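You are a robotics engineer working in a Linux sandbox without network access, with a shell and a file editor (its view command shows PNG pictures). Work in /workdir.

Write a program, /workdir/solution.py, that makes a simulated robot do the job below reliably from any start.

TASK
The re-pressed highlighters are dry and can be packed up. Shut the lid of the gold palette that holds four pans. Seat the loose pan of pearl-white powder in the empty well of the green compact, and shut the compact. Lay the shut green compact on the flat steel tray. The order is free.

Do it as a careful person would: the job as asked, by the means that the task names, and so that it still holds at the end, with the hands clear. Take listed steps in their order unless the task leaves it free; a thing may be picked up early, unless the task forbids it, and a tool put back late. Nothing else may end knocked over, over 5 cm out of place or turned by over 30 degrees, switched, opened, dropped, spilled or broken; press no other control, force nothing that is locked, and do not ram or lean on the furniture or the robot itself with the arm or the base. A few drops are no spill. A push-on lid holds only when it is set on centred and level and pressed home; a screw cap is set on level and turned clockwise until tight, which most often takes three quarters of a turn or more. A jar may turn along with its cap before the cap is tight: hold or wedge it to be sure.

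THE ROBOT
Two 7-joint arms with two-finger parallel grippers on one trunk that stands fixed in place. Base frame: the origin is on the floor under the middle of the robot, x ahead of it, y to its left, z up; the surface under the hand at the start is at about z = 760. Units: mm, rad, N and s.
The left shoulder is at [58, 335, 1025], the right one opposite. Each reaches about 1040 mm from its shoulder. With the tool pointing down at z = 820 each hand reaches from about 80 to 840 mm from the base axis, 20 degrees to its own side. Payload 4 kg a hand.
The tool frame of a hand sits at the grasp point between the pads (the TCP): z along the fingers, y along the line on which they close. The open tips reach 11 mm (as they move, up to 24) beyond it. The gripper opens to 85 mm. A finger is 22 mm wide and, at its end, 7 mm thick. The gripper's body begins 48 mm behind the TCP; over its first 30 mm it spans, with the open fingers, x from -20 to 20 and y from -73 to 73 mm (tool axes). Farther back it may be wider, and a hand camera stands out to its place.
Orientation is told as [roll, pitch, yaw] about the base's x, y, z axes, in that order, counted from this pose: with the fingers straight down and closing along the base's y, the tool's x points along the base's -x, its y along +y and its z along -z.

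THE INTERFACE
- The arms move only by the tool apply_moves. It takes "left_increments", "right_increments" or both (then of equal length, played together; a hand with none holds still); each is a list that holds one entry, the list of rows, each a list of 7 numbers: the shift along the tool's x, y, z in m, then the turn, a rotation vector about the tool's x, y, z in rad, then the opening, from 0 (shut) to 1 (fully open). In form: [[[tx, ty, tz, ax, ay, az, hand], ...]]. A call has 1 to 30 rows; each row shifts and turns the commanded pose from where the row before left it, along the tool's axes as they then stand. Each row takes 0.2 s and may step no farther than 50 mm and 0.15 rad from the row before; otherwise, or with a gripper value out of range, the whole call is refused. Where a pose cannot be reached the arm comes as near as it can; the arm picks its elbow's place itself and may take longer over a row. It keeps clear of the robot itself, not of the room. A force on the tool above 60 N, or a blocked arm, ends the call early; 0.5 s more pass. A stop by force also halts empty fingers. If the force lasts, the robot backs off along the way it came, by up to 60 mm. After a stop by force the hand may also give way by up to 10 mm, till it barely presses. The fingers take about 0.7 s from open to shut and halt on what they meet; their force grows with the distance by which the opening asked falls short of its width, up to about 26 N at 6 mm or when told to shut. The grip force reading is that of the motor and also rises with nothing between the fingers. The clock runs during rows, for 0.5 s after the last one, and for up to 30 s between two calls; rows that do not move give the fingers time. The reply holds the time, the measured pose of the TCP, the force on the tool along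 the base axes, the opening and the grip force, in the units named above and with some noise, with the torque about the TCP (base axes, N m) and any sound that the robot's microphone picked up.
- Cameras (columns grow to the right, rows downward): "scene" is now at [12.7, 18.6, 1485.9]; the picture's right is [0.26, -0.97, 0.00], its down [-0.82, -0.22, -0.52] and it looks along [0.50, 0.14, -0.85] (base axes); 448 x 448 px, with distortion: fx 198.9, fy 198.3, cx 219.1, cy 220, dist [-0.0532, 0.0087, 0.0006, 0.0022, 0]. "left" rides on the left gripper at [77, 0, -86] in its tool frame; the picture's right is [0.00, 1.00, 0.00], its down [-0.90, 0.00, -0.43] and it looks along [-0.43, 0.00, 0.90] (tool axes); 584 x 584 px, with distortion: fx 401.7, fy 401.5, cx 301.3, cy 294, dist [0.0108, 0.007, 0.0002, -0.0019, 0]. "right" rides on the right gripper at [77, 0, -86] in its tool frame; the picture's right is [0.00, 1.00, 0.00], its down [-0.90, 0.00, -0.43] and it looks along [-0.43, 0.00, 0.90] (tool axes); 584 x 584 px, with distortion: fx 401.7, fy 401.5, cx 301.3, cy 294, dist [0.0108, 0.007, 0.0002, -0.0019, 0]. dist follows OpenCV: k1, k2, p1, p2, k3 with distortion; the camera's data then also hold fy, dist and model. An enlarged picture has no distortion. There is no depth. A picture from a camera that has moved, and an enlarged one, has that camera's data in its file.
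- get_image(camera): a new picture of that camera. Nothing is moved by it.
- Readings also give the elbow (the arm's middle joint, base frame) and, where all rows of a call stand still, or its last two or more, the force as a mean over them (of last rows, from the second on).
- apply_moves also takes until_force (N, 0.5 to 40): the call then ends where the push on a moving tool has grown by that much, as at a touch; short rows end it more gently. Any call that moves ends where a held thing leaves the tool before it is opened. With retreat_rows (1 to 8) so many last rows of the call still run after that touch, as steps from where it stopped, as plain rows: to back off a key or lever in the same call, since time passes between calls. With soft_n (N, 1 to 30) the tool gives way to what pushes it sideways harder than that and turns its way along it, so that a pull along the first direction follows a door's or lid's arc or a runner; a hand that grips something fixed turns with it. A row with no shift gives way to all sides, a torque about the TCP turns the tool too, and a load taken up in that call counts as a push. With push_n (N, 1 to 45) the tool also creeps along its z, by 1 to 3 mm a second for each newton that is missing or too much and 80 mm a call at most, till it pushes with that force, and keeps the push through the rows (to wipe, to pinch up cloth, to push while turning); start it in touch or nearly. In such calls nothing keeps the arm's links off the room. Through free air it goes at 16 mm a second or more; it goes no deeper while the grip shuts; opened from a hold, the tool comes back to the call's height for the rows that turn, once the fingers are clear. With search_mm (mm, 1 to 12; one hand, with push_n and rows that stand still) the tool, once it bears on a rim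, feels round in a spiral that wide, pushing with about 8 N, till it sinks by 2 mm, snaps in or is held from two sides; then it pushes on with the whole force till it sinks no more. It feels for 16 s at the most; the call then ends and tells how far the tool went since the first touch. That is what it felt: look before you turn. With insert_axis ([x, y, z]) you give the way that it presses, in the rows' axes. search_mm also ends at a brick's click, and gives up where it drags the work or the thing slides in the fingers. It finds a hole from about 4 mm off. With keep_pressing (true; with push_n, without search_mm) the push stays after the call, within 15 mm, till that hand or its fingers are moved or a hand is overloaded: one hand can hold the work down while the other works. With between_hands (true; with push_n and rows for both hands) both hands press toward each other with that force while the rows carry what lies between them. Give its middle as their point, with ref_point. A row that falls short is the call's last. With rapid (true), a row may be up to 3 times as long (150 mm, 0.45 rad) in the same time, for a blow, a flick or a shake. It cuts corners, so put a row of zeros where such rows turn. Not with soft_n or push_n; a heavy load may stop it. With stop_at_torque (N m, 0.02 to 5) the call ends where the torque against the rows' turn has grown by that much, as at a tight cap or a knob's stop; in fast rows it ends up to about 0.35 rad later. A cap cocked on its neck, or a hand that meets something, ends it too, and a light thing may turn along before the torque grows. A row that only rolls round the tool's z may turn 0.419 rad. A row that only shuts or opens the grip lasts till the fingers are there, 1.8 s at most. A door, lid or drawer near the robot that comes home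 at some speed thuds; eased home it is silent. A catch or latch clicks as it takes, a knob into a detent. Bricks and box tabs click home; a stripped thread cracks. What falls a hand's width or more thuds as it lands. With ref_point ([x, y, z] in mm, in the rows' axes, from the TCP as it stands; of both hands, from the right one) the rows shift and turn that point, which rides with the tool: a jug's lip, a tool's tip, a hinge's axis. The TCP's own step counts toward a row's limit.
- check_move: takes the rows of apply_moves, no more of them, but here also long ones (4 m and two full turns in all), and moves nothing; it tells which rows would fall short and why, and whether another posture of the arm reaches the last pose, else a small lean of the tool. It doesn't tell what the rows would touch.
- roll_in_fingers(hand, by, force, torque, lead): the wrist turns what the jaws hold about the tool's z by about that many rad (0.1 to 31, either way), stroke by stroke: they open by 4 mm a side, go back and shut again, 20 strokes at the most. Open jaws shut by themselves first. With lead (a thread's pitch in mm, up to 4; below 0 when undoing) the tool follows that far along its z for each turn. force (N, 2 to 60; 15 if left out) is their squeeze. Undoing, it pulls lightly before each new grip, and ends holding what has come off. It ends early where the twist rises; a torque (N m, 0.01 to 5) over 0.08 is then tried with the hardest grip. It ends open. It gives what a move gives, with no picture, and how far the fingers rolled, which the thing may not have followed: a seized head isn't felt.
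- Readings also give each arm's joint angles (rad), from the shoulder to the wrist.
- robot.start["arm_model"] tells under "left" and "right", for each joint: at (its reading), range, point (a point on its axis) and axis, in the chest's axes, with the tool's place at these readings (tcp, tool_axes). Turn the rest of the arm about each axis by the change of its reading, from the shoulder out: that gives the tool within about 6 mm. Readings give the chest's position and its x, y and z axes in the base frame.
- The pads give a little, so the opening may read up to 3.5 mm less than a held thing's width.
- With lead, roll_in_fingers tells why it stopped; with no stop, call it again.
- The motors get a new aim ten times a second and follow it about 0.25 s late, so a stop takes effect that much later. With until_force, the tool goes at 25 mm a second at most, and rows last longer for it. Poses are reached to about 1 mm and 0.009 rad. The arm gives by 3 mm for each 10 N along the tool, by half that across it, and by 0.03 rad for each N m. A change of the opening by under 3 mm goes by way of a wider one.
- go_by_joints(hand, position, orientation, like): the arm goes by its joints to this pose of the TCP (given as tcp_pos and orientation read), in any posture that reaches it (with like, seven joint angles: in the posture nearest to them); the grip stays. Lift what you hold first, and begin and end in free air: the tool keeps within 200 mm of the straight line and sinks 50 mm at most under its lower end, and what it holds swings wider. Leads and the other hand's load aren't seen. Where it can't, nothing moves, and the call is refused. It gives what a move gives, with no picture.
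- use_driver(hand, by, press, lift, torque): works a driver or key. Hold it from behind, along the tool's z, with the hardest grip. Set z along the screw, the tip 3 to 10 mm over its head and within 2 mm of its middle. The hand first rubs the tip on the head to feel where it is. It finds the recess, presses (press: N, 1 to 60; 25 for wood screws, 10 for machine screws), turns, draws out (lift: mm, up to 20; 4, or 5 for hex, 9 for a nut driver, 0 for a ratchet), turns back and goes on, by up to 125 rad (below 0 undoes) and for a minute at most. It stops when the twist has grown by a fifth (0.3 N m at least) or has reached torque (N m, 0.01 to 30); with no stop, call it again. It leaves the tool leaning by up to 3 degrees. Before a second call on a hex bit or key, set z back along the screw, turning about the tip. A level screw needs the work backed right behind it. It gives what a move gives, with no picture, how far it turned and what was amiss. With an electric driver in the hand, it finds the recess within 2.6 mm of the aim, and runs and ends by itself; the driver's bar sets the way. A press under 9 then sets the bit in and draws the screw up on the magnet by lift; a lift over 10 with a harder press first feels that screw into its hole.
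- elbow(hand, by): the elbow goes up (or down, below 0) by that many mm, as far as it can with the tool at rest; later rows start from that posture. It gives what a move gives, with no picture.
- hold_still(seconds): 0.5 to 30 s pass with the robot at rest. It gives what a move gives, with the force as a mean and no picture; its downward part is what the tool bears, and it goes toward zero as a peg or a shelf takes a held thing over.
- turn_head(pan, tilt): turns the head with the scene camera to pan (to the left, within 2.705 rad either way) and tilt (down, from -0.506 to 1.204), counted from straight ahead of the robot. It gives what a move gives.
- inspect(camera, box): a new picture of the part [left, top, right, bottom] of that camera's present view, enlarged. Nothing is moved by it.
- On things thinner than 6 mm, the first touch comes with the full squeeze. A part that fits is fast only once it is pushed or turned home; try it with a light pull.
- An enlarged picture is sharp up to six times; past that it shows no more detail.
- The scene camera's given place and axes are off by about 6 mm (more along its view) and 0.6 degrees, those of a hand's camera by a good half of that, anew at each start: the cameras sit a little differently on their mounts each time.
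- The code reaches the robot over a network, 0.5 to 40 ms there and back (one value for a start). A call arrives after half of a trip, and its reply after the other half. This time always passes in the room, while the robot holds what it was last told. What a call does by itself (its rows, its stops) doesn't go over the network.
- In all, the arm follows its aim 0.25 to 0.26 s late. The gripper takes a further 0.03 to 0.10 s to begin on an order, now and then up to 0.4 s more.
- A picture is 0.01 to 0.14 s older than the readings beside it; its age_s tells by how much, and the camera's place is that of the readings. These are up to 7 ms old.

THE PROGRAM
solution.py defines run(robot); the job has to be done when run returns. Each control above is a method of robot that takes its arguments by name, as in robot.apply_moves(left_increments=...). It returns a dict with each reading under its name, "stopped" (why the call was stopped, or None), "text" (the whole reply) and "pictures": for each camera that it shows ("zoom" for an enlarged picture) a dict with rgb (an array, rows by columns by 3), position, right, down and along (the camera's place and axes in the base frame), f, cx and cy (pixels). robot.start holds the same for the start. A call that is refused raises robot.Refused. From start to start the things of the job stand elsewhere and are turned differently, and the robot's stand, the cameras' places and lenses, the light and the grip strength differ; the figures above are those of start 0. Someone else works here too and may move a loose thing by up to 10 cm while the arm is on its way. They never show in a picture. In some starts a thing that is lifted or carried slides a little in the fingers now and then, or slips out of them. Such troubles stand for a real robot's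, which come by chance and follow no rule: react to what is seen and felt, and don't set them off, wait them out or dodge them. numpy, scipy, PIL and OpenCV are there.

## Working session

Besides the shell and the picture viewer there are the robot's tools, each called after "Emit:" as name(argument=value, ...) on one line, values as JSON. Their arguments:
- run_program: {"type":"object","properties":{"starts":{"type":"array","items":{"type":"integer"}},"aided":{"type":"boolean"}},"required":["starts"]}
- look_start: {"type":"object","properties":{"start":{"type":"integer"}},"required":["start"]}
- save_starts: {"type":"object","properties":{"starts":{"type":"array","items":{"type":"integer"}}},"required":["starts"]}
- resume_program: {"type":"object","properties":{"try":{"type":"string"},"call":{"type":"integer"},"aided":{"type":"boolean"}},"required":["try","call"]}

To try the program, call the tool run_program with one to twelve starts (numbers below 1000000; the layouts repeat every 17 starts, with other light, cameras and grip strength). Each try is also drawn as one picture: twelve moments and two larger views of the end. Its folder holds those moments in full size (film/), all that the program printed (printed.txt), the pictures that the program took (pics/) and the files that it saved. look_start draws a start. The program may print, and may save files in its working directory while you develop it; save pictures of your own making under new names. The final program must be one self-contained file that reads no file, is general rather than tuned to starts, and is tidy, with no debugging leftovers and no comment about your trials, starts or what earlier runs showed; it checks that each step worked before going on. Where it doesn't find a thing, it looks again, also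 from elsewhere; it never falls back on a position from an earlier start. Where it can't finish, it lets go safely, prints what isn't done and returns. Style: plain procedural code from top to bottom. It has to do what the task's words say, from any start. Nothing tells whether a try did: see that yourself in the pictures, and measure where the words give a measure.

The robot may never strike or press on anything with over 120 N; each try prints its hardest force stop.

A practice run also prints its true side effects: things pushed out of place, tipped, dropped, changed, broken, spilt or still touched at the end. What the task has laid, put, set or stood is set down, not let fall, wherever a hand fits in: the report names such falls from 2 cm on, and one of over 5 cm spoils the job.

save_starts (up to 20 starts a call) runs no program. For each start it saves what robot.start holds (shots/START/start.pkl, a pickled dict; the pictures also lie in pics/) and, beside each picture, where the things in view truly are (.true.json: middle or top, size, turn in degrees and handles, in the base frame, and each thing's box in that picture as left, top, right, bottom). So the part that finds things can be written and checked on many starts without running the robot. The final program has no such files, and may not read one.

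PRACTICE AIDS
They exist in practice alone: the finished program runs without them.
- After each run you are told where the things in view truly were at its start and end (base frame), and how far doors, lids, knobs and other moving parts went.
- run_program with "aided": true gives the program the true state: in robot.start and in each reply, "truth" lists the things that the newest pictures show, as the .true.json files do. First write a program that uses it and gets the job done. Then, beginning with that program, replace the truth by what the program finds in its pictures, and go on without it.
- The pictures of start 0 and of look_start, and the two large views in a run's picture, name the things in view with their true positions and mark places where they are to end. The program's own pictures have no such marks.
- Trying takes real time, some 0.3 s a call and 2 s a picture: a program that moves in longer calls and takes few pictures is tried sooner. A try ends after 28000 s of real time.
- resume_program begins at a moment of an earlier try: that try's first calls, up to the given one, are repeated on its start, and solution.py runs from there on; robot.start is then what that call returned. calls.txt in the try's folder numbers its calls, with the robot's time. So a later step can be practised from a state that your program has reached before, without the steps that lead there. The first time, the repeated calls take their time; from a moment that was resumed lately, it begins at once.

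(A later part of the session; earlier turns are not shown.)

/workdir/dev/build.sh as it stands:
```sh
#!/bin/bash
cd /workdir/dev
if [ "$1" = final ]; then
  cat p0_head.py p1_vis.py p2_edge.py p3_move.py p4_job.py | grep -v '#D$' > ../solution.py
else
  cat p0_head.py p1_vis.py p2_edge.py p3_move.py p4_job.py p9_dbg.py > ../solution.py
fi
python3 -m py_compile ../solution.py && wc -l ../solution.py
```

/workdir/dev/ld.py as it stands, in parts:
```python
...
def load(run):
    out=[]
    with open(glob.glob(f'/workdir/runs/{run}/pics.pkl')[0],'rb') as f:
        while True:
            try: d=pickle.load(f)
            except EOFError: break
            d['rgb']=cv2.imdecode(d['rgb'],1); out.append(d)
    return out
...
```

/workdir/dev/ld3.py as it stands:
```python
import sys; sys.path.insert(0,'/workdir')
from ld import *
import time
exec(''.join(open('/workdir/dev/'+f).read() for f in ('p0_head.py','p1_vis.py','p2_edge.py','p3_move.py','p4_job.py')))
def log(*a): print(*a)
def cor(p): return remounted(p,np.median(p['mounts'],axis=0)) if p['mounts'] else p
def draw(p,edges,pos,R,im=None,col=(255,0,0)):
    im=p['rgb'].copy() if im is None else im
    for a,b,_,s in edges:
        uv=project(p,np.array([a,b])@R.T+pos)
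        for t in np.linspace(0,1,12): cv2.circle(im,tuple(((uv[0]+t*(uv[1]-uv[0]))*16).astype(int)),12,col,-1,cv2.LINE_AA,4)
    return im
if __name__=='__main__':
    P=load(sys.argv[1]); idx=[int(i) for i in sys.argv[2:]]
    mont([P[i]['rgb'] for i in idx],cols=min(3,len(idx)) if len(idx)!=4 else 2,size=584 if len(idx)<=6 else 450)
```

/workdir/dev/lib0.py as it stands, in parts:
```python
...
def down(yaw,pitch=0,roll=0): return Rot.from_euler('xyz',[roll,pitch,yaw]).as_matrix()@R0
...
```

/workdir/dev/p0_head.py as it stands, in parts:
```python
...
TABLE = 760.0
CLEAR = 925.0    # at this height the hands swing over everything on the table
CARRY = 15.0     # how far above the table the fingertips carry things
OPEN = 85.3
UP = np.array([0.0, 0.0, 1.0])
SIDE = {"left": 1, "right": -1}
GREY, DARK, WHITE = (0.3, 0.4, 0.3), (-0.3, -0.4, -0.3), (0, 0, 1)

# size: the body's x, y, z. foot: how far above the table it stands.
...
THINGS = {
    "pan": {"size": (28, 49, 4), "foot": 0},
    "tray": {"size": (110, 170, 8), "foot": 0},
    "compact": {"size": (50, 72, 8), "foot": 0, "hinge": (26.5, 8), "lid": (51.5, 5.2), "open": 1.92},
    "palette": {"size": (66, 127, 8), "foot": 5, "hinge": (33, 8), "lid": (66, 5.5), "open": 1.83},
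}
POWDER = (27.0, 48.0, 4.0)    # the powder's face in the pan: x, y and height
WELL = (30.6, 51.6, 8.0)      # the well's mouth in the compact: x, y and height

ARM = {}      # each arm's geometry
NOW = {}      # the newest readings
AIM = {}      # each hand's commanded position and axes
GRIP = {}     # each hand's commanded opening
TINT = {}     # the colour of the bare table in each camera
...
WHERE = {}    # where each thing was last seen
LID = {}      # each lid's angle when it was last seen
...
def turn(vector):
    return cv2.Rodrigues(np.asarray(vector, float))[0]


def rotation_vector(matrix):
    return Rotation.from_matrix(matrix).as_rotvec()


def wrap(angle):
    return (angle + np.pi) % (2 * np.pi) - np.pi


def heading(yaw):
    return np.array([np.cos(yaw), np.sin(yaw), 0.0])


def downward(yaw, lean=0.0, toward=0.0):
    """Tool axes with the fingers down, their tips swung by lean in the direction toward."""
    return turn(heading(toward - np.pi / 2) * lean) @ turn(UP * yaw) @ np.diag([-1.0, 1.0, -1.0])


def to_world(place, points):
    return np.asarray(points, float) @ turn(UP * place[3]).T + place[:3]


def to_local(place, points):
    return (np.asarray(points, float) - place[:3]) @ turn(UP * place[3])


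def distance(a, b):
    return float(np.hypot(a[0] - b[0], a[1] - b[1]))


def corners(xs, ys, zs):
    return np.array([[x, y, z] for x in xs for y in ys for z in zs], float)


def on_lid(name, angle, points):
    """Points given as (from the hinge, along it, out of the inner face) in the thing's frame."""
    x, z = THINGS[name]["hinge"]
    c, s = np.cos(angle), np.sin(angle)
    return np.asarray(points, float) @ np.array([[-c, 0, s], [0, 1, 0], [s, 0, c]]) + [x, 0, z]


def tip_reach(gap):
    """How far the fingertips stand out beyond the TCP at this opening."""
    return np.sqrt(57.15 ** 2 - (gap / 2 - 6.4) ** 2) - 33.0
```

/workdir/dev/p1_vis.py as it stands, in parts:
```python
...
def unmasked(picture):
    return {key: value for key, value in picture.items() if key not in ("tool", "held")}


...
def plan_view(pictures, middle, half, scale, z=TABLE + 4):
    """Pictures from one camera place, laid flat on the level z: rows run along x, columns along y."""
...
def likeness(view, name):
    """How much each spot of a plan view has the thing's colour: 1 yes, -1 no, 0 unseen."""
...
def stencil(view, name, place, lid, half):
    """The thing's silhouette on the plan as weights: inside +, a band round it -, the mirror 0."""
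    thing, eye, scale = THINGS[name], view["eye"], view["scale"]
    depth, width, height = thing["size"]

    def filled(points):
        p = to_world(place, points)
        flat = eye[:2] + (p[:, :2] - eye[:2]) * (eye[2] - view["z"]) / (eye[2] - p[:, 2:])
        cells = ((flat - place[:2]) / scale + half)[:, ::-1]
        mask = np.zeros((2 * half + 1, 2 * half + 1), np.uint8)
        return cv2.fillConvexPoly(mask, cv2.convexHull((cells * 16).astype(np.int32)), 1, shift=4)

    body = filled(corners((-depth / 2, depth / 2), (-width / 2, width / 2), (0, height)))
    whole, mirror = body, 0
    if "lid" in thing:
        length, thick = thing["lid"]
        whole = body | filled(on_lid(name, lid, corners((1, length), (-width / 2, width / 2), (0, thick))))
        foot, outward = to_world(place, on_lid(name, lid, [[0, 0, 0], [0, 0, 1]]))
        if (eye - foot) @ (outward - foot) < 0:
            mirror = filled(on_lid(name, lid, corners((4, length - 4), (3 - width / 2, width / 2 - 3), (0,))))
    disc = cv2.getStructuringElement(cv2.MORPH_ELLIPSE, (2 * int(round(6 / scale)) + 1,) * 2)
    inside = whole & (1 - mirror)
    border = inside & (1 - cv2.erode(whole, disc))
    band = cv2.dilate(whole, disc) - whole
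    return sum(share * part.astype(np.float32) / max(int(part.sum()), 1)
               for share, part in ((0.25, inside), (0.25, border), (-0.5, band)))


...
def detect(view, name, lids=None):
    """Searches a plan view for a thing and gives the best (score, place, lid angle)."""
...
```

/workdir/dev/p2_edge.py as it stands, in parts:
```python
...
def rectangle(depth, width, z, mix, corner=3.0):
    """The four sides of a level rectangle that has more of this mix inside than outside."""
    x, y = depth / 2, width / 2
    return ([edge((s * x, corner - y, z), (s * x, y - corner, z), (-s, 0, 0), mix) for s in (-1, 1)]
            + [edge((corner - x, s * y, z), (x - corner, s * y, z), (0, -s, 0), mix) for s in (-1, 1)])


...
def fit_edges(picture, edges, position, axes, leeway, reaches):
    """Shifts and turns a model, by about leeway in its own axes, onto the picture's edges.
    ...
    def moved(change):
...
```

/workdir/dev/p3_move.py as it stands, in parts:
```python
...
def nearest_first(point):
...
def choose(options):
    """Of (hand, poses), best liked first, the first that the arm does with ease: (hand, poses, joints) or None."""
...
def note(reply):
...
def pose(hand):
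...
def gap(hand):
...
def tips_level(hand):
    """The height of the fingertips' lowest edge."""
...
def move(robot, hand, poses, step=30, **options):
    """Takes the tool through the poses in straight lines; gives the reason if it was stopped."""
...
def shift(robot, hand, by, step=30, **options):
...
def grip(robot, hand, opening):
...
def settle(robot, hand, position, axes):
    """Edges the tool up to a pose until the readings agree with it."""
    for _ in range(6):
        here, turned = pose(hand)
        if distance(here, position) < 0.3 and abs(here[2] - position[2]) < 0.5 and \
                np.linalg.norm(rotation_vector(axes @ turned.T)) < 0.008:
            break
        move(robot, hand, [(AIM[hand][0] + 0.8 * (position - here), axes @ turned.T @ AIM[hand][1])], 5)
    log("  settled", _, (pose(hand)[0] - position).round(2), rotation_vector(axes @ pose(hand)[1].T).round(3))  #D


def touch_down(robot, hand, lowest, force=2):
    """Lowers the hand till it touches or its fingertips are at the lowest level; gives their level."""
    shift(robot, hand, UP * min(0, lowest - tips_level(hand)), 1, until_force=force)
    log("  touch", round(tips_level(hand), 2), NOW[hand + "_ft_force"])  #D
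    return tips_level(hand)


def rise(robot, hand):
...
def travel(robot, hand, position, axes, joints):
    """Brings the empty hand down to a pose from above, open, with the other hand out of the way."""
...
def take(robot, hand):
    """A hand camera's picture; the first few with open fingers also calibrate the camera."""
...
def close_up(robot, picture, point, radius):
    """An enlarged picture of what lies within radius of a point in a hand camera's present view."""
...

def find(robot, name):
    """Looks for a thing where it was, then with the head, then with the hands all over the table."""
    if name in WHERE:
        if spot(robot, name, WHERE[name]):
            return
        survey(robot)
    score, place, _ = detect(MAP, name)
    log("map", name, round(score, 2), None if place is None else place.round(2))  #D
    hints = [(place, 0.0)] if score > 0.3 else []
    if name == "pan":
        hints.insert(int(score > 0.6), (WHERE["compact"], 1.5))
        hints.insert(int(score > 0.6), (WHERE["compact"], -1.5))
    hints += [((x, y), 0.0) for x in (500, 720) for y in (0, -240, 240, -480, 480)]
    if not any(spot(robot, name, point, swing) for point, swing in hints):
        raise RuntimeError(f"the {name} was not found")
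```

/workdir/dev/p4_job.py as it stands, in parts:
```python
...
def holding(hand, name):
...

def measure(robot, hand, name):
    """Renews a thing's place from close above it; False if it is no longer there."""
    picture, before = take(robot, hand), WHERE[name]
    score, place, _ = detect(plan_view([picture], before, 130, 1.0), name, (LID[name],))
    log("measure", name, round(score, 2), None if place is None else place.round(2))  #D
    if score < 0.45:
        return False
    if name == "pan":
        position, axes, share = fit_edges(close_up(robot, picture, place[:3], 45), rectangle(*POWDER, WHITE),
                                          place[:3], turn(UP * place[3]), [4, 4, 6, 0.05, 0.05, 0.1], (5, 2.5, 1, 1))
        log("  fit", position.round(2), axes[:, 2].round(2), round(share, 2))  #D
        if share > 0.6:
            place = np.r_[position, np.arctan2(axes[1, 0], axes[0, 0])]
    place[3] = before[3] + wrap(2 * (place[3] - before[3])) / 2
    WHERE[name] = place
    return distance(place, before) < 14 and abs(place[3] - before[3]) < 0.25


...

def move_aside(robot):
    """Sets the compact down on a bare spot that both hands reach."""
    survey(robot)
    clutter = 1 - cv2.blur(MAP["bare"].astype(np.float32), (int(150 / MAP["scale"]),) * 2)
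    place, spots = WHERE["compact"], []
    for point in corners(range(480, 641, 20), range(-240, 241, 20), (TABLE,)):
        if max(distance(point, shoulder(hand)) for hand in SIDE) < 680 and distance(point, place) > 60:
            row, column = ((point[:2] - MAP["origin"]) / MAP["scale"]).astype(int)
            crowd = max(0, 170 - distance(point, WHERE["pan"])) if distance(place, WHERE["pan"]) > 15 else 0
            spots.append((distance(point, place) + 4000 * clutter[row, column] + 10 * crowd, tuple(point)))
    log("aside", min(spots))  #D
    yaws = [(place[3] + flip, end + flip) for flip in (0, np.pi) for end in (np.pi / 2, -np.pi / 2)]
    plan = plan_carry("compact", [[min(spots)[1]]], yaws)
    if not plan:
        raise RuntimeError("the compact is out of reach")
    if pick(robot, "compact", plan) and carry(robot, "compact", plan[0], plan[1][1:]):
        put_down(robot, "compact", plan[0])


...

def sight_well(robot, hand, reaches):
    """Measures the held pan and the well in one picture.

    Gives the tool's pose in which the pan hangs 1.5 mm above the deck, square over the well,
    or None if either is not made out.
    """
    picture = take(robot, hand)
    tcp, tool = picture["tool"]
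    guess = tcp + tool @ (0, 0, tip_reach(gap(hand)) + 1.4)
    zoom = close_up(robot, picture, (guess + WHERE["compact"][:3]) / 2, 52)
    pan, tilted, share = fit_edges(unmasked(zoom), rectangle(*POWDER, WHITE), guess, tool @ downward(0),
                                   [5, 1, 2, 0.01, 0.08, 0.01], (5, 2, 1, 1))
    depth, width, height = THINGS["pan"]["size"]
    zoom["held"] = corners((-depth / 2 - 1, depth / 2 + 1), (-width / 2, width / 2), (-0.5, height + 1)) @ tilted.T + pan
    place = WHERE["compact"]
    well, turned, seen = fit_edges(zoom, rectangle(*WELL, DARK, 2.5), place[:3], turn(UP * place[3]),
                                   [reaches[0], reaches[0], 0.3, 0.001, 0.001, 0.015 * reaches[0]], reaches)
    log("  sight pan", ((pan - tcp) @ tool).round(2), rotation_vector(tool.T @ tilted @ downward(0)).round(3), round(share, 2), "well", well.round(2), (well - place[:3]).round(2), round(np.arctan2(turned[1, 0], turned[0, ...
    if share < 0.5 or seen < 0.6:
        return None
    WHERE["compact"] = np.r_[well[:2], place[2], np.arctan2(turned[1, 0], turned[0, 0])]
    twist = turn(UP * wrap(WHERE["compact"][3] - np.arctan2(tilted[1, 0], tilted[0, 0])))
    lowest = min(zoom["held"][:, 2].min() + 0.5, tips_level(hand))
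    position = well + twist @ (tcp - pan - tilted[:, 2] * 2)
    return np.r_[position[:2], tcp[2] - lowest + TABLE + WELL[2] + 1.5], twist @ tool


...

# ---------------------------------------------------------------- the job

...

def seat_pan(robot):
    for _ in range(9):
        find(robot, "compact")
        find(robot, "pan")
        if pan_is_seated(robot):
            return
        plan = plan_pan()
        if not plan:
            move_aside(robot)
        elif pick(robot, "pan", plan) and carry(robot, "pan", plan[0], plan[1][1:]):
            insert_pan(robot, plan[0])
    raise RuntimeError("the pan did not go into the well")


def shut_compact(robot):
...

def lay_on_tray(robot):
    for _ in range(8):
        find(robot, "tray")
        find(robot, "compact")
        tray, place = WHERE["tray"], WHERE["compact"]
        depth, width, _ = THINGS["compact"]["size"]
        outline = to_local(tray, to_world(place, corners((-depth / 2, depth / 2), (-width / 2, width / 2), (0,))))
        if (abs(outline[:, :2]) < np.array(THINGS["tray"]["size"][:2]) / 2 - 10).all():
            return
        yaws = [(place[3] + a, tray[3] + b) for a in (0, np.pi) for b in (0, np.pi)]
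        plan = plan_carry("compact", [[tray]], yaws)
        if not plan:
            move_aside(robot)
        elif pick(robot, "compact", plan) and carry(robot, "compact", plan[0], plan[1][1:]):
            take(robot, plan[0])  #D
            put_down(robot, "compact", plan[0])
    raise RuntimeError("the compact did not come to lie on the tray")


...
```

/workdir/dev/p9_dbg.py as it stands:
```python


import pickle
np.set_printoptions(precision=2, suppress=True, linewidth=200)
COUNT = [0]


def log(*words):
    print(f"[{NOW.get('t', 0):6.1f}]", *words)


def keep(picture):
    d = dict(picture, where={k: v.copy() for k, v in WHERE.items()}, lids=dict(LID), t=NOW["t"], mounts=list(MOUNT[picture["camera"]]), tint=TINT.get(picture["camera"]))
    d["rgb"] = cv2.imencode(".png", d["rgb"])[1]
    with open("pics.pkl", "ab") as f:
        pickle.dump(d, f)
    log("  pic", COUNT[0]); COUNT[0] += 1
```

View /workdir/dev/m0.png

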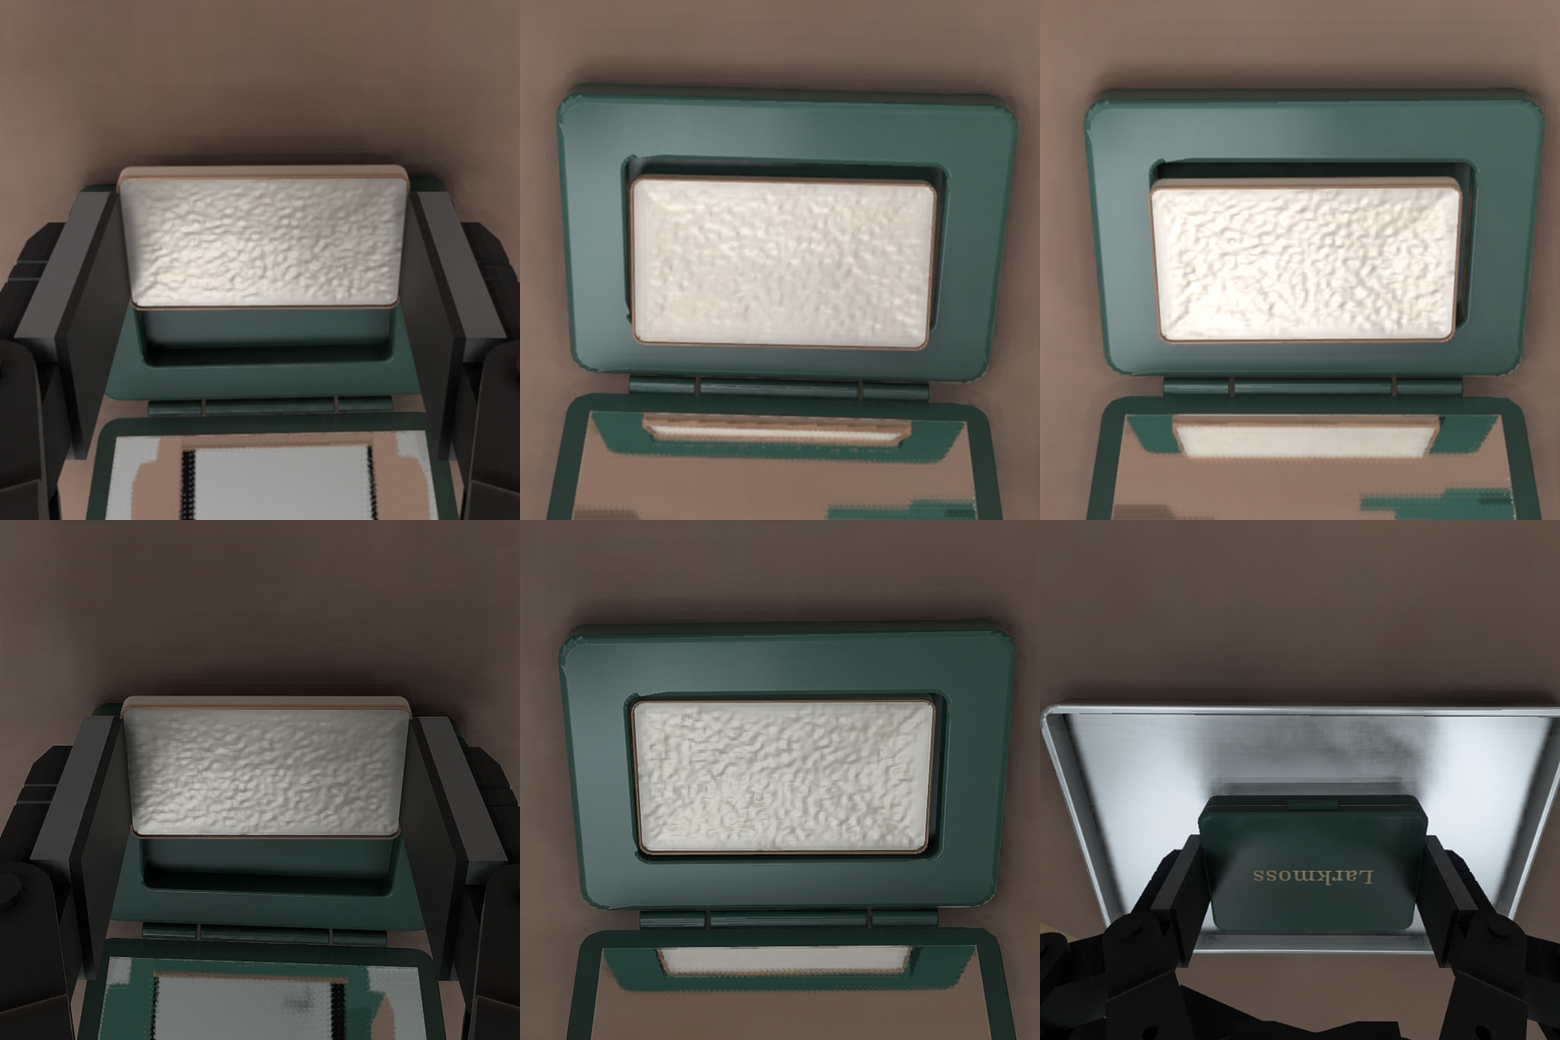

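```bash
cd /workdir/dev; mkdir -p bak1; cp p*.py bak1/; python3 - <<'E'
import re
def sub(f,a,b,n=1):
    s=open(f).read(); assert s.count(a)>=1,(f,a); s=s.replace(a,b) if n==0 else s.replace(a,b,n); open(f,'w').write(s)
sub('p0_head.py','CARRY = 15.0 ','CARRY = 17.0 ')
sub('p0_head.py','''GREY, DARK, WHITE = (0.3, 0.4, 0.3), (-0.3, -0.4, -0.3), (0, 0, 1)
''','''
# Mixes of red, green and blue; PEARL tells the powder from the pan's rose-gold rim.
GREY, DARK, PEARL = (0.3, 0.4, 0.3), (-0.3, -0.4, -0.3), (-1.1, 0.0, 1.5)
''')
sub('p0_head.py','''WELL = (30.6, 51.6, 8.0)      # the well's mouth in the compact: x, y and height
''','''WELL = (30.6, 51.6, 8.0)      # the well's mouth in the compact: x, y and height
DECK = TABLE + WELL[2]        # the level of the compact's face round the well
''')
sub('p4_job.py','WHITE','PEARL',0)
# stencil: the well is left out when the lid is up
sub('p1_vis.py','''    """The thing's silhouette on the plan as weights: inside +, a band round it -, the mirror 0."""''','''    """The thing's silhouette on the plan as weights: inside +, a band round it -, mirror and well 0."""''')
sub('p1_vis.py','whole, mirror = body, 0','whole, blank = body, 0')
sub('p1_vis.py','''            mirror = filled(on_lid(name, lid, corners((4, length - 4), (3 - width / 2, width / 2 - 3), (0,))))
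''','''            blank = filled(on_lid(name, lid, corners((4, length - 4), (3 - width / 2, width / 2 - 3), (0,))))
        if name == "compact" and lid > 0:
            blank = blank | filled(corners((-WELL[0] / 2, WELL[0] / 2), (-WELL[1] / 2, WELL[1] / 2), WELL[2:]))
''')
sub('p1_vis.py','inside = whole & (1 - mirror)','inside = whole & (1 - blank)')
sub('p3_move.py','''    """Edges the tool up to a pose until the readings agree with it."""
    for _ in range(6):
        here, turned = pose(hand)
        if distance(here, position) < 0.3 and abs(here[2] - position[2]) < 0.5 and \\
                np.linalg.norm(rotation_vector(axes @ turned.T)) < 0.008:
            break
''','''    """Edges the tool up to a pose, asking a little less each time, until the readings agree with it."""
    for slack in np.linspace(0.25, 0.7, 10):
        here, turned = pose(hand)
        if abs(here - position).max() < slack and np.linalg.norm(rotation_vector(axes @ turned.T)) < 0.008:
            break
''')
sub('p3_move.py','log("  settled", _,','log("  settled", round(slack, 2),')
sub('p3_move.py','''def touch_down(robot, hand, lowest, force=2):''','''def touch_down(robot, hand, lowest, force=2, step=1.0):''')
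sub('p3_move.py','''tips_level(hand)), 1, until_force=force)''','''tips_level(hand)), step, until_force=force)''')
sub('p3_move.py','''def find(robot, name):''','''def in_place(robot, hand, name):
    """Whether a new picture, as far as the fingers leave it free, shows a thing where it was last seen."""
    view = plan_view([take(robot, hand)], WHERE[name], 130.5, 1.0)
    weights = stencil(view, name, WHERE[name], LID[name], 130)
    log("  in place", name, round((weights * likeness(view, name)).sum() / (abs(weights) * view["seen"]).sum(), 2))  #D
    return (weights * likeness(view, name)).sum() > 0.3 * (abs(weights) * view["seen"]).sum()


def find(robot, name):''')
s=open('p4_job.py').read()
a=s.index('def measure('); b=s.index('def move_aside(')
s=s[:a]+'''def over_well():
    pan, compact = WHERE["pan"], WHERE["compact"]
    return distance(pan, compact) < 7 and abs(np.sin(pan[3] - compact[3])) < 0.15


def measure(robot, hand, name):
    """Renews a thing's place from close above it; False if it is no longer there.

    The pan's height is that of its foot's highest corner, so it tells a pan that rests on the well's rim.
    """
    picture, before = take(robot, hand), WHERE[name]
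    score, place, _ = detect(plan_view([picture], before, 130, 1.0), name, (LID[name],))
    log("measure", name, round(score, 2), None if place is None else place.round(2))  #D
    if score < 0.45:
        return False
    if name == "pan":
        position, axes, share = fit_edges(close_up(robot, picture, place[:3], 45), rectangle(*POWDER, PEARL),
                                          place[:3], turn(UP * place[3]), [4, 4, 6, 0.05, 0.05, 0.1], (5, 2.5, 1, 1))
        log("  fit", position.round(2), axes[:, 2].round(2), round(share, 2))  #D
        if share > 0.6:
            place = np.r_[position + UP * (abs(axes[2, :2]) @ POWDER[:2]) / 2, np.arctan2(axes[1, 0], axes[0, 0])]
    place[3] = before[3] + wrap(2 * (place[3] - before[3])) / 2
    WHERE[name] = place
    return distance(place, before) < 14 and abs(place[3] - before[3]) < 0.25


def reach_for(robot, name, plan, opening, back=0.0):
    """Brings the fingers, this far open, to just above the sides of a thing; False if it has moved."""
    hand, poses, joints = plan
    position, axes = poses[0]
    travel(robot, hand, np.r_[position[:2], TABLE + 85], axes, joints)
    yaw = WHERE[name][3]
    if not measure(robot, hand, name):
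        return False
    place = WHERE[name]
    axes = turn(UP * (place[3] - yaw)) @ axes
    top = sum(THINGS[name].get("lid", (0, 0))[1:]) + THINGS[name]["size"][2]
    above = to_world(place, (-back, 0, top + 6 + tip_reach(opening)))
    GRIP[hand] = opening
    move(robot, hand, [(np.r_[above[:2], TABLE + 85], axes), (above + UP * 8, axes)], 15)
    return not move(robot, hand, [(above, axes)], 3, until_force=3) and in_place(robot, hand, name)


def pick(robot, name, plan):
    """Takes a thing by its short sides, feeling for what it lies on, and lifts it a little."""
    hand, width = plan[0], THINGS[name]["size"][1]
    opening = min(width + 13, OPEN)
    if reach_for(robot, name, plan, opening, 6.0 if LID[name] > 0 else 0.0):
        position, axes = AIM[hand]
        floor = touch_down(robot, hand, TABLE - 4)
        spare = 0.5 if name == "pan" and over_well() else 1.5
        shift(robot, hand, UP * (spare + tip_reach(width) - tip_reach(opening)))
        settle(robot, hand, np.r_[position[:2], floor + spare + tip_reach(width)], axes)
        if in_place(robot, hand, name):
            grip(robot, hand, width - 5.5)
            log("  gripped", gap(hand), NOW[hand + "_grasp_force"], round(tips_level(hand), 2))  #D
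        if holding(hand, name):
            position, axes = AIM[hand]
            return carry(robot, name, hand, [(position + UP * max(TABLE + CARRY - tips_level(hand), 7), axes)], 5)
        grip(robot, hand, opening)
    rise(robot, hand)
    return False


def carry(robot, name, hand, poses, step=20):
    """Carries the held thing through the poses; if it slips out, notes where and lifts the hand away."""
    stopped = move(robot, hand, poses, step)
    WHERE[name] = np.r_[pose(hand)[0][:2], TABLE, WHERE[name][3]]
    if holding(hand, name) and not stopped:
        return True
    log("  LOST", gap(hand), stopped)  #D
    put_down(robot, name, hand)
    return False


def let_go(robot, name, hand):
    grip(robot, hand, min(THINGS[name]["size"][1] + 9, OPEN))
    shift(robot, hand, UP * 20, 8)
    rise(robot, hand)


def put_down(robot, name, hand):
    """Lowers what the hand may still hold till it touches, lets go and lifts the hand away."""
    note(robot.hold_still(seconds=1.0))
    if holding(hand, name):
        touch_down(robot, hand, TABLE - 3)
    let_go(robot, name, hand)


'''+s[b:]
a=s.index('def sight_well('); b=s.index('# ---------------------------------------------------------------- the job')
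s=s[:a]+'''def sight_well(robot, hand):
    """Measures the held pan and the well in one picture.

    Gives the tool's pose in which the pan hangs just above the deck, square over the well,
    or None if either is not made out.
    """
    picture, place = take(robot, hand), WHERE["compact"]
    tcp, tool = picture["tool"]
    guess = tcp + tool @ (0, 0, tip_reach(gap(hand)) + 1.5)
    zoom = close_up(robot, picture, (guess + place[:3]) / 2, 52)
    pan, tilted, share = fit_edges(unmasked(zoom), rectangle(*POWDER, PEARL), guess, tool @ downward(0),
                                   [5, 1, 2, 0.01, 0.08, 0.01], (5, 2, 1, 1))
    zoom["held"] = box("pan", 1.0) @ tilted.T + pan
    well, turned, seen = fit_edges(zoom, rectangle(*WELL, DARK, 2.5), place[:3], turn(UP * place[3]),
                                   [5, 5, 0.02, 0.001, 0.001, 0.075], (5, 2, 1, 1))
    log("  sight pan", ((pan - tcp) @ tool).round(2), rotation_vector(tool.T @ tilted @ downward(0)).round(3), round(share, 2), "well", well.round(2), (well - place[:3]).round(2), round(np.arctan2(turned[1, 0], turned[0, 0]) - place[3], 3), round(seen, 2))  #D
    if share < 0.5 or seen < 0.6:
        return None
    WHERE["compact"] = np.r_[well[:2], place[2], np.arctan2(turned[1, 0], turned[0, 0])]
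    twist = turn(UP * wrap(WHERE["compact"][3] - np.arctan2(tilted[1, 0], tilted[0, 0])))
    lowest = min((box("pan") @ tilted.T + pan)[:, 2].min(), tips_level(hand))
    position = well + twist @ (tcp - pan - tilted[:, 2] * 2)
    return np.r_[position[:2], tcp[2] - lowest + DECK + 1.3], twist @ tool


def insert_pan(robot, hand):
    """Lines the held pan up with the well and lowers it till the fingertips rest on the deck.

    If the pan meets the rim first, it is drawn back, sighted again and tried a little to one side.
    """
    for nudge in ((0, 0), (0, 0), (-0.8, 0), (0.8, 0), (0, -0.7), (0, 0.7), (-1.5, 0), (1.5, 0)):
        goal = sight_well(robot, hand)
        if goal is None:
            break
        yaw = WHERE["compact"][3]
        position, axes = goal[0] + turn(UP * yaw) @ (*nudge, 0), goal[1]
        if not carry(robot, "pan", hand, [(position + UP * 4, axes), (position, axes)], 8):
            return
        settle(robot, hand, position, axes)
        level = touch_down(robot, hand, DECK - 2, step=0.5)
        log("  off", ((pose(hand)[0] - position) @ turn(UP * yaw)).round(2), nudge)  #D
        if level < DECK + 0.6 or not holding(hand, "pan"):
            return let_go(robot, "pan", hand)
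        if not carry(robot, "pan", hand, [(position + UP * 5 - heading(yaw) * back, axes) for back in (0, 22)], 8):
            return
    put_down(robot, "pan", hand)


def pan_is_seated(robot):
    """Whether the pan lies in the well: it is seen low in there, and the fingertips find it no higher than the deck."""
    compact = WHERE["compact"]
    plan = over_well() and choose([(hand, [(compact[:3] + UP * 30, downward(compact[3] + flip))])
                                   for flip in (0, np.pi) for hand in nearest_first(compact)])
    if not plan:
        return False
    seated = (reach_for(robot, "pan", plan, THINGS["pan"]["size"][1] - 5) and WHERE["pan"][2] < DECK - 2
              and touch_down(robot, plan[0], DECK - 3) < DECK + 0.9)
    shift(robot, plan[0], UP * 20, 8)
    return seated


'''+s[b:]
s=s.replace('''def lay_on_tray(robot):
    for _ in range(8):
        find(robot, "tray")
        find(robot, "compact")
        tray, place = WHERE["tray"], WHERE["compact"]
        depth, width, _ = THINGS["compact"]["size"]
        outline = to_local(tray, to_world(place, corners((-depth / 2, depth / 2), (-width / 2, width / 2), (0,))))
''','''def lower_onto_tray(robot, hand):
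    """Looks past the held compact at the tray, follows the tray if it has moved, and sets the compact down."""
    for _ in range(3):
        picture = take(robot, hand)
        tcp, tool = picture["tool"]
        picture["held"] = (box("compact", 6.0) - UP * tip_reach(gap(hand))) @ (tool @ downward(0)).T + tcp
        score, tray, _ = detect(plan_view([picture], tcp, 220, 1.5), "tray")
        log("over tray", round(score, 2), None if tray is None else (tray.round(2), round(distance(tray, tcp), 1)))  #D
        if score < 0.15 or distance(tray, tcp) < 15:
            break
        WHERE["tray"] = tray
        if not carry(robot, "compact", hand, [(np.r_[tray[:2], tcp[2]], tool)]):
            return
    put_down(robot, "compact", hand)


def lay_on_tray(robot):
    for _ in range(8):
        find(robot, "tray")
        find(robot, "compact")
        if LID["compact"] > 0:
            shut_compact(robot)
        tray, place = WHERE["tray"], WHERE["compact"]
        outline = to_local(tray, to_world(place, box("compact")))
''')
s=s.replace('''            take(robot, plan[0])  #D
            put_down(robot, "compact", plan[0])
    raise RuntimeError("the compact did not come''','''            lower_onto_tray(robot, plan[0])
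    raise RuntimeError("the compact did not come''')
s=s.replace('''def seat_pan(robot):
    for _ in range(9):''','''def seat_pan(robot):
    for _ in range(12):''')
open('p4_job.py','w').write(s)
sub('p0_head.py','''def on_lid(''','''def box(name, margin=0.0):
    """The corners of a thing's body in its own frame, with a margin all round."""
    depth, width, height = THINGS[name]["size"]
    return corners((-depth / 2 - margin, depth / 2 + margin), (-width / 2 - margin, width / 2 + margin),
                   (-margin, height + margin))


def on_lid(''')
sub('p1_vis.py','''    depth, width, height = thing["size"]

    def filled''','''    width = thing["size"][1]

    def filled''')
sub('p1_vis.py','''    body = filled(corners((-depth / 2, depth / 2), (-width / 2, width / 2), (0, height)))
    whole, blank = body, 0
''','''    whole, blank = filled(box(name)), 0
''')
sub('p1_vis.py','whole = body | filled(','whole |= filled(')
sub('p4_job.py','''    top = sum(THINGS[name].get("lid", (0, 0))[1:]) + THINGS[name]["size"][2]
    above = to_world(place, (-back, 0, top + 6 + tip_reach(opening)))
''','''    above = to_world(place, (-back, 0, THINGS[name]["size"][2] + 10 + tip_reach(opening)))
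''')
sub('p9_dbg.py','''    print(f"[{NOW.get('t', 0):6.1f}]", *words)''','''    with open("log.txt", "a") as f:
        print(f"[{NOW.get('t', 0):6.1f}]", *words, file=f)''')
E
cat > v5.py <<'E'
from ld3 import *
A=load('008_start17'); B=load('008_start19')
def fitpan(p,place):
    a,b,q=fit_edges(cor(p),rectangle(*POWDER,PEARL),np.array(place[:3],float),turn(UP*place[3]),[4,4,6,.05,.05,.1],(5,2.5,1,1))
    print(a,b[:,2],round(q,2),'top',(a[2]+abs(b[2,:2])@POWDER[:2]/2).round(1))
for P,i,pl in ((A,12,(606.76,-24.49,760,1.43)),(A,24,(478,-127,760,1.6)),(A,30,(479,-149,760,1.6)),(A,56,(479,-147,760,1.6)),(A,64,(480,-147,760,1.6)),(B,19,(567.23,-206.67,760,1.48)),(B,5,(506,-409.5,760,1.18))): fitpan(P[i],pl)
for P,i in ((A,14),(A,16),(A,18),(A,20),(A,38),(A,40),(A,42),(B,15)):
    z=cor(P[i]); tcp,tool=z['tool']; place=P[i]['where']['compact']
    guess=tcp+tool@(0,0,tip_reach(z['gap'])+1.5)
    pan,t,sh=fit_edges(unmasked(z),rectangle(*POWDER,PEARL),guess,tool@downward(0),[5,1,2,.01,.08,.01],(5,2,1,1))
    z['held']=box('pan',1.)@t.T+pan
    well,tu,seen=fit_edges(z,rectangle(*WELL,DARK,2.5),place[:3],turn(UP*place[3]),[5,5,.02,.001,.001,.075],(5,2,1,1))
    print((pan-guess)@tool,rotation_vector(tool.T@t@downward(0)).round(3)*100,round(sh,2),well,np.arctan2(tu[1,0],tu[0,0]).round(3),seen)
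p=cor(B[26]); TINT[p['camera']]=p['tint']; tcp,tool=p['tool']
p['held']=(box('compact',6.)-UP*tip_reach(p['gap']))@(tool@downward(0)).T+tcp
v=plan_view([p],tcp,220,1.5); print(detect(v,'tray'),tcp)
for P,idx in ((B,(16,20,21,22)),):
  for i in idx:
    p=cor(P[i]); TINT[p['camera']]=p['tint']; print(i,detect(plan_view([p],p['where']['compact'],240,1.5),'compact'))
E
python3 v5.py; grep -n "pic" ../runs/008_start19/printed.txt | sed -n 17,24p
```

```text
[606.75 -24.46 760.26] [ 0. -0.  1.] 1.0 top 760.4
[ 478.04 -124.41  768.17] [ 0. -0.  1.] 1.0 top 768.2
[ 479.25 -147.08  765.7 ] [-0.    0.2   0.98] 1.0 top 768.4
[ 478.75 -145.08  768.18] [ 0. -0.  1.] 1.0 top 768.3
[ 480.67 -145.71  765.73] [-0.    0.19  0.98] 1.0 top 768.4
[ 567.82 -203.08  763.42] [ 0.   -0.01  1.  ] 1.0 top 763.6
[ 506.36 -408.93  760.7 ] [-0.   -0.01  1.  ] 1.0 top 760.8
[ 0.45  0.22 -0.48] [ 0.6  1.4 -0.5] 1.0 [ 479.56 -144.12  759.99] -1.545 1.0
[ 0.66  0.12 -0.05] [ 0.6  1.4 -0.5] 1.0 [ 479.78 -143.76  760.  ] -1.546 1.0
[ 0.46 -0.41 -0.09] [ 0.7  1.4 -0.5] 1.0 [ 478.86 -143.83  760.  ] -1.545 0.9230769230769231
[ 0.27 -0.36 -0.26] [ 0.6  1.4 -0.5] 1.0 [ 479.19 -144.11  760.  ] -1.546 1.0
[ 1.77 -0.06  0.29] [0.2 0.6 0.1] 1.0 [ 479.16 -143.98  760.  ] -1.545 1.0
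[ 1.83 -0.12  0.51] [0.2 0.8 0.1] 1.0 [ 479.96 -143.54  760.  ] -1.545 1.0
[1.68 0.07 0.02] [0.1 0.6 0. ] 1.0 [ 480.01 -144.11  760.  ] -1.546 1.0
[-0.64  0.47 -1.76] [ 0.4  0.9 -0. ] 1.0 [ 568.23 -203.34  759.99] -1.646 1.0
(0.4417577087879181, array([467.6 , 191.6 , 760.  ,   0.64]), 0.0) [471.6 192.6 788.4]
16 (0.779711127281189, array([ 566.73, -203.67,  760.  ,   -1.62]), np.float64(1.896))
20 (0.7878086566925049, array([ 566.73, -203.67,  760.  ,   -1.65]), np.float64(1.884))
21 (0.7069406509399414, array([ 566.73, -203.67,  760.  ,   -1.71]), np.float64(1.1))
22 (0.7996893525123596, array([ 568.23, -202.17,  760.  ,    1.46]), 0.0)
79:[ 164.3]   pic 16
82:[ 166.8]   pic 17
85:[ 172.6]   pic 18
87:[ 172.6]   pic 19
94:[ 186.4]   pic 20
99:[ 210.0]   pic 21
106:[ 234.7]   pic 22
112:[ 243.3]   pic 23
```

```bash
cd /workdir/dev; ./build.sh
```

```text
1103 ../solution.py
```

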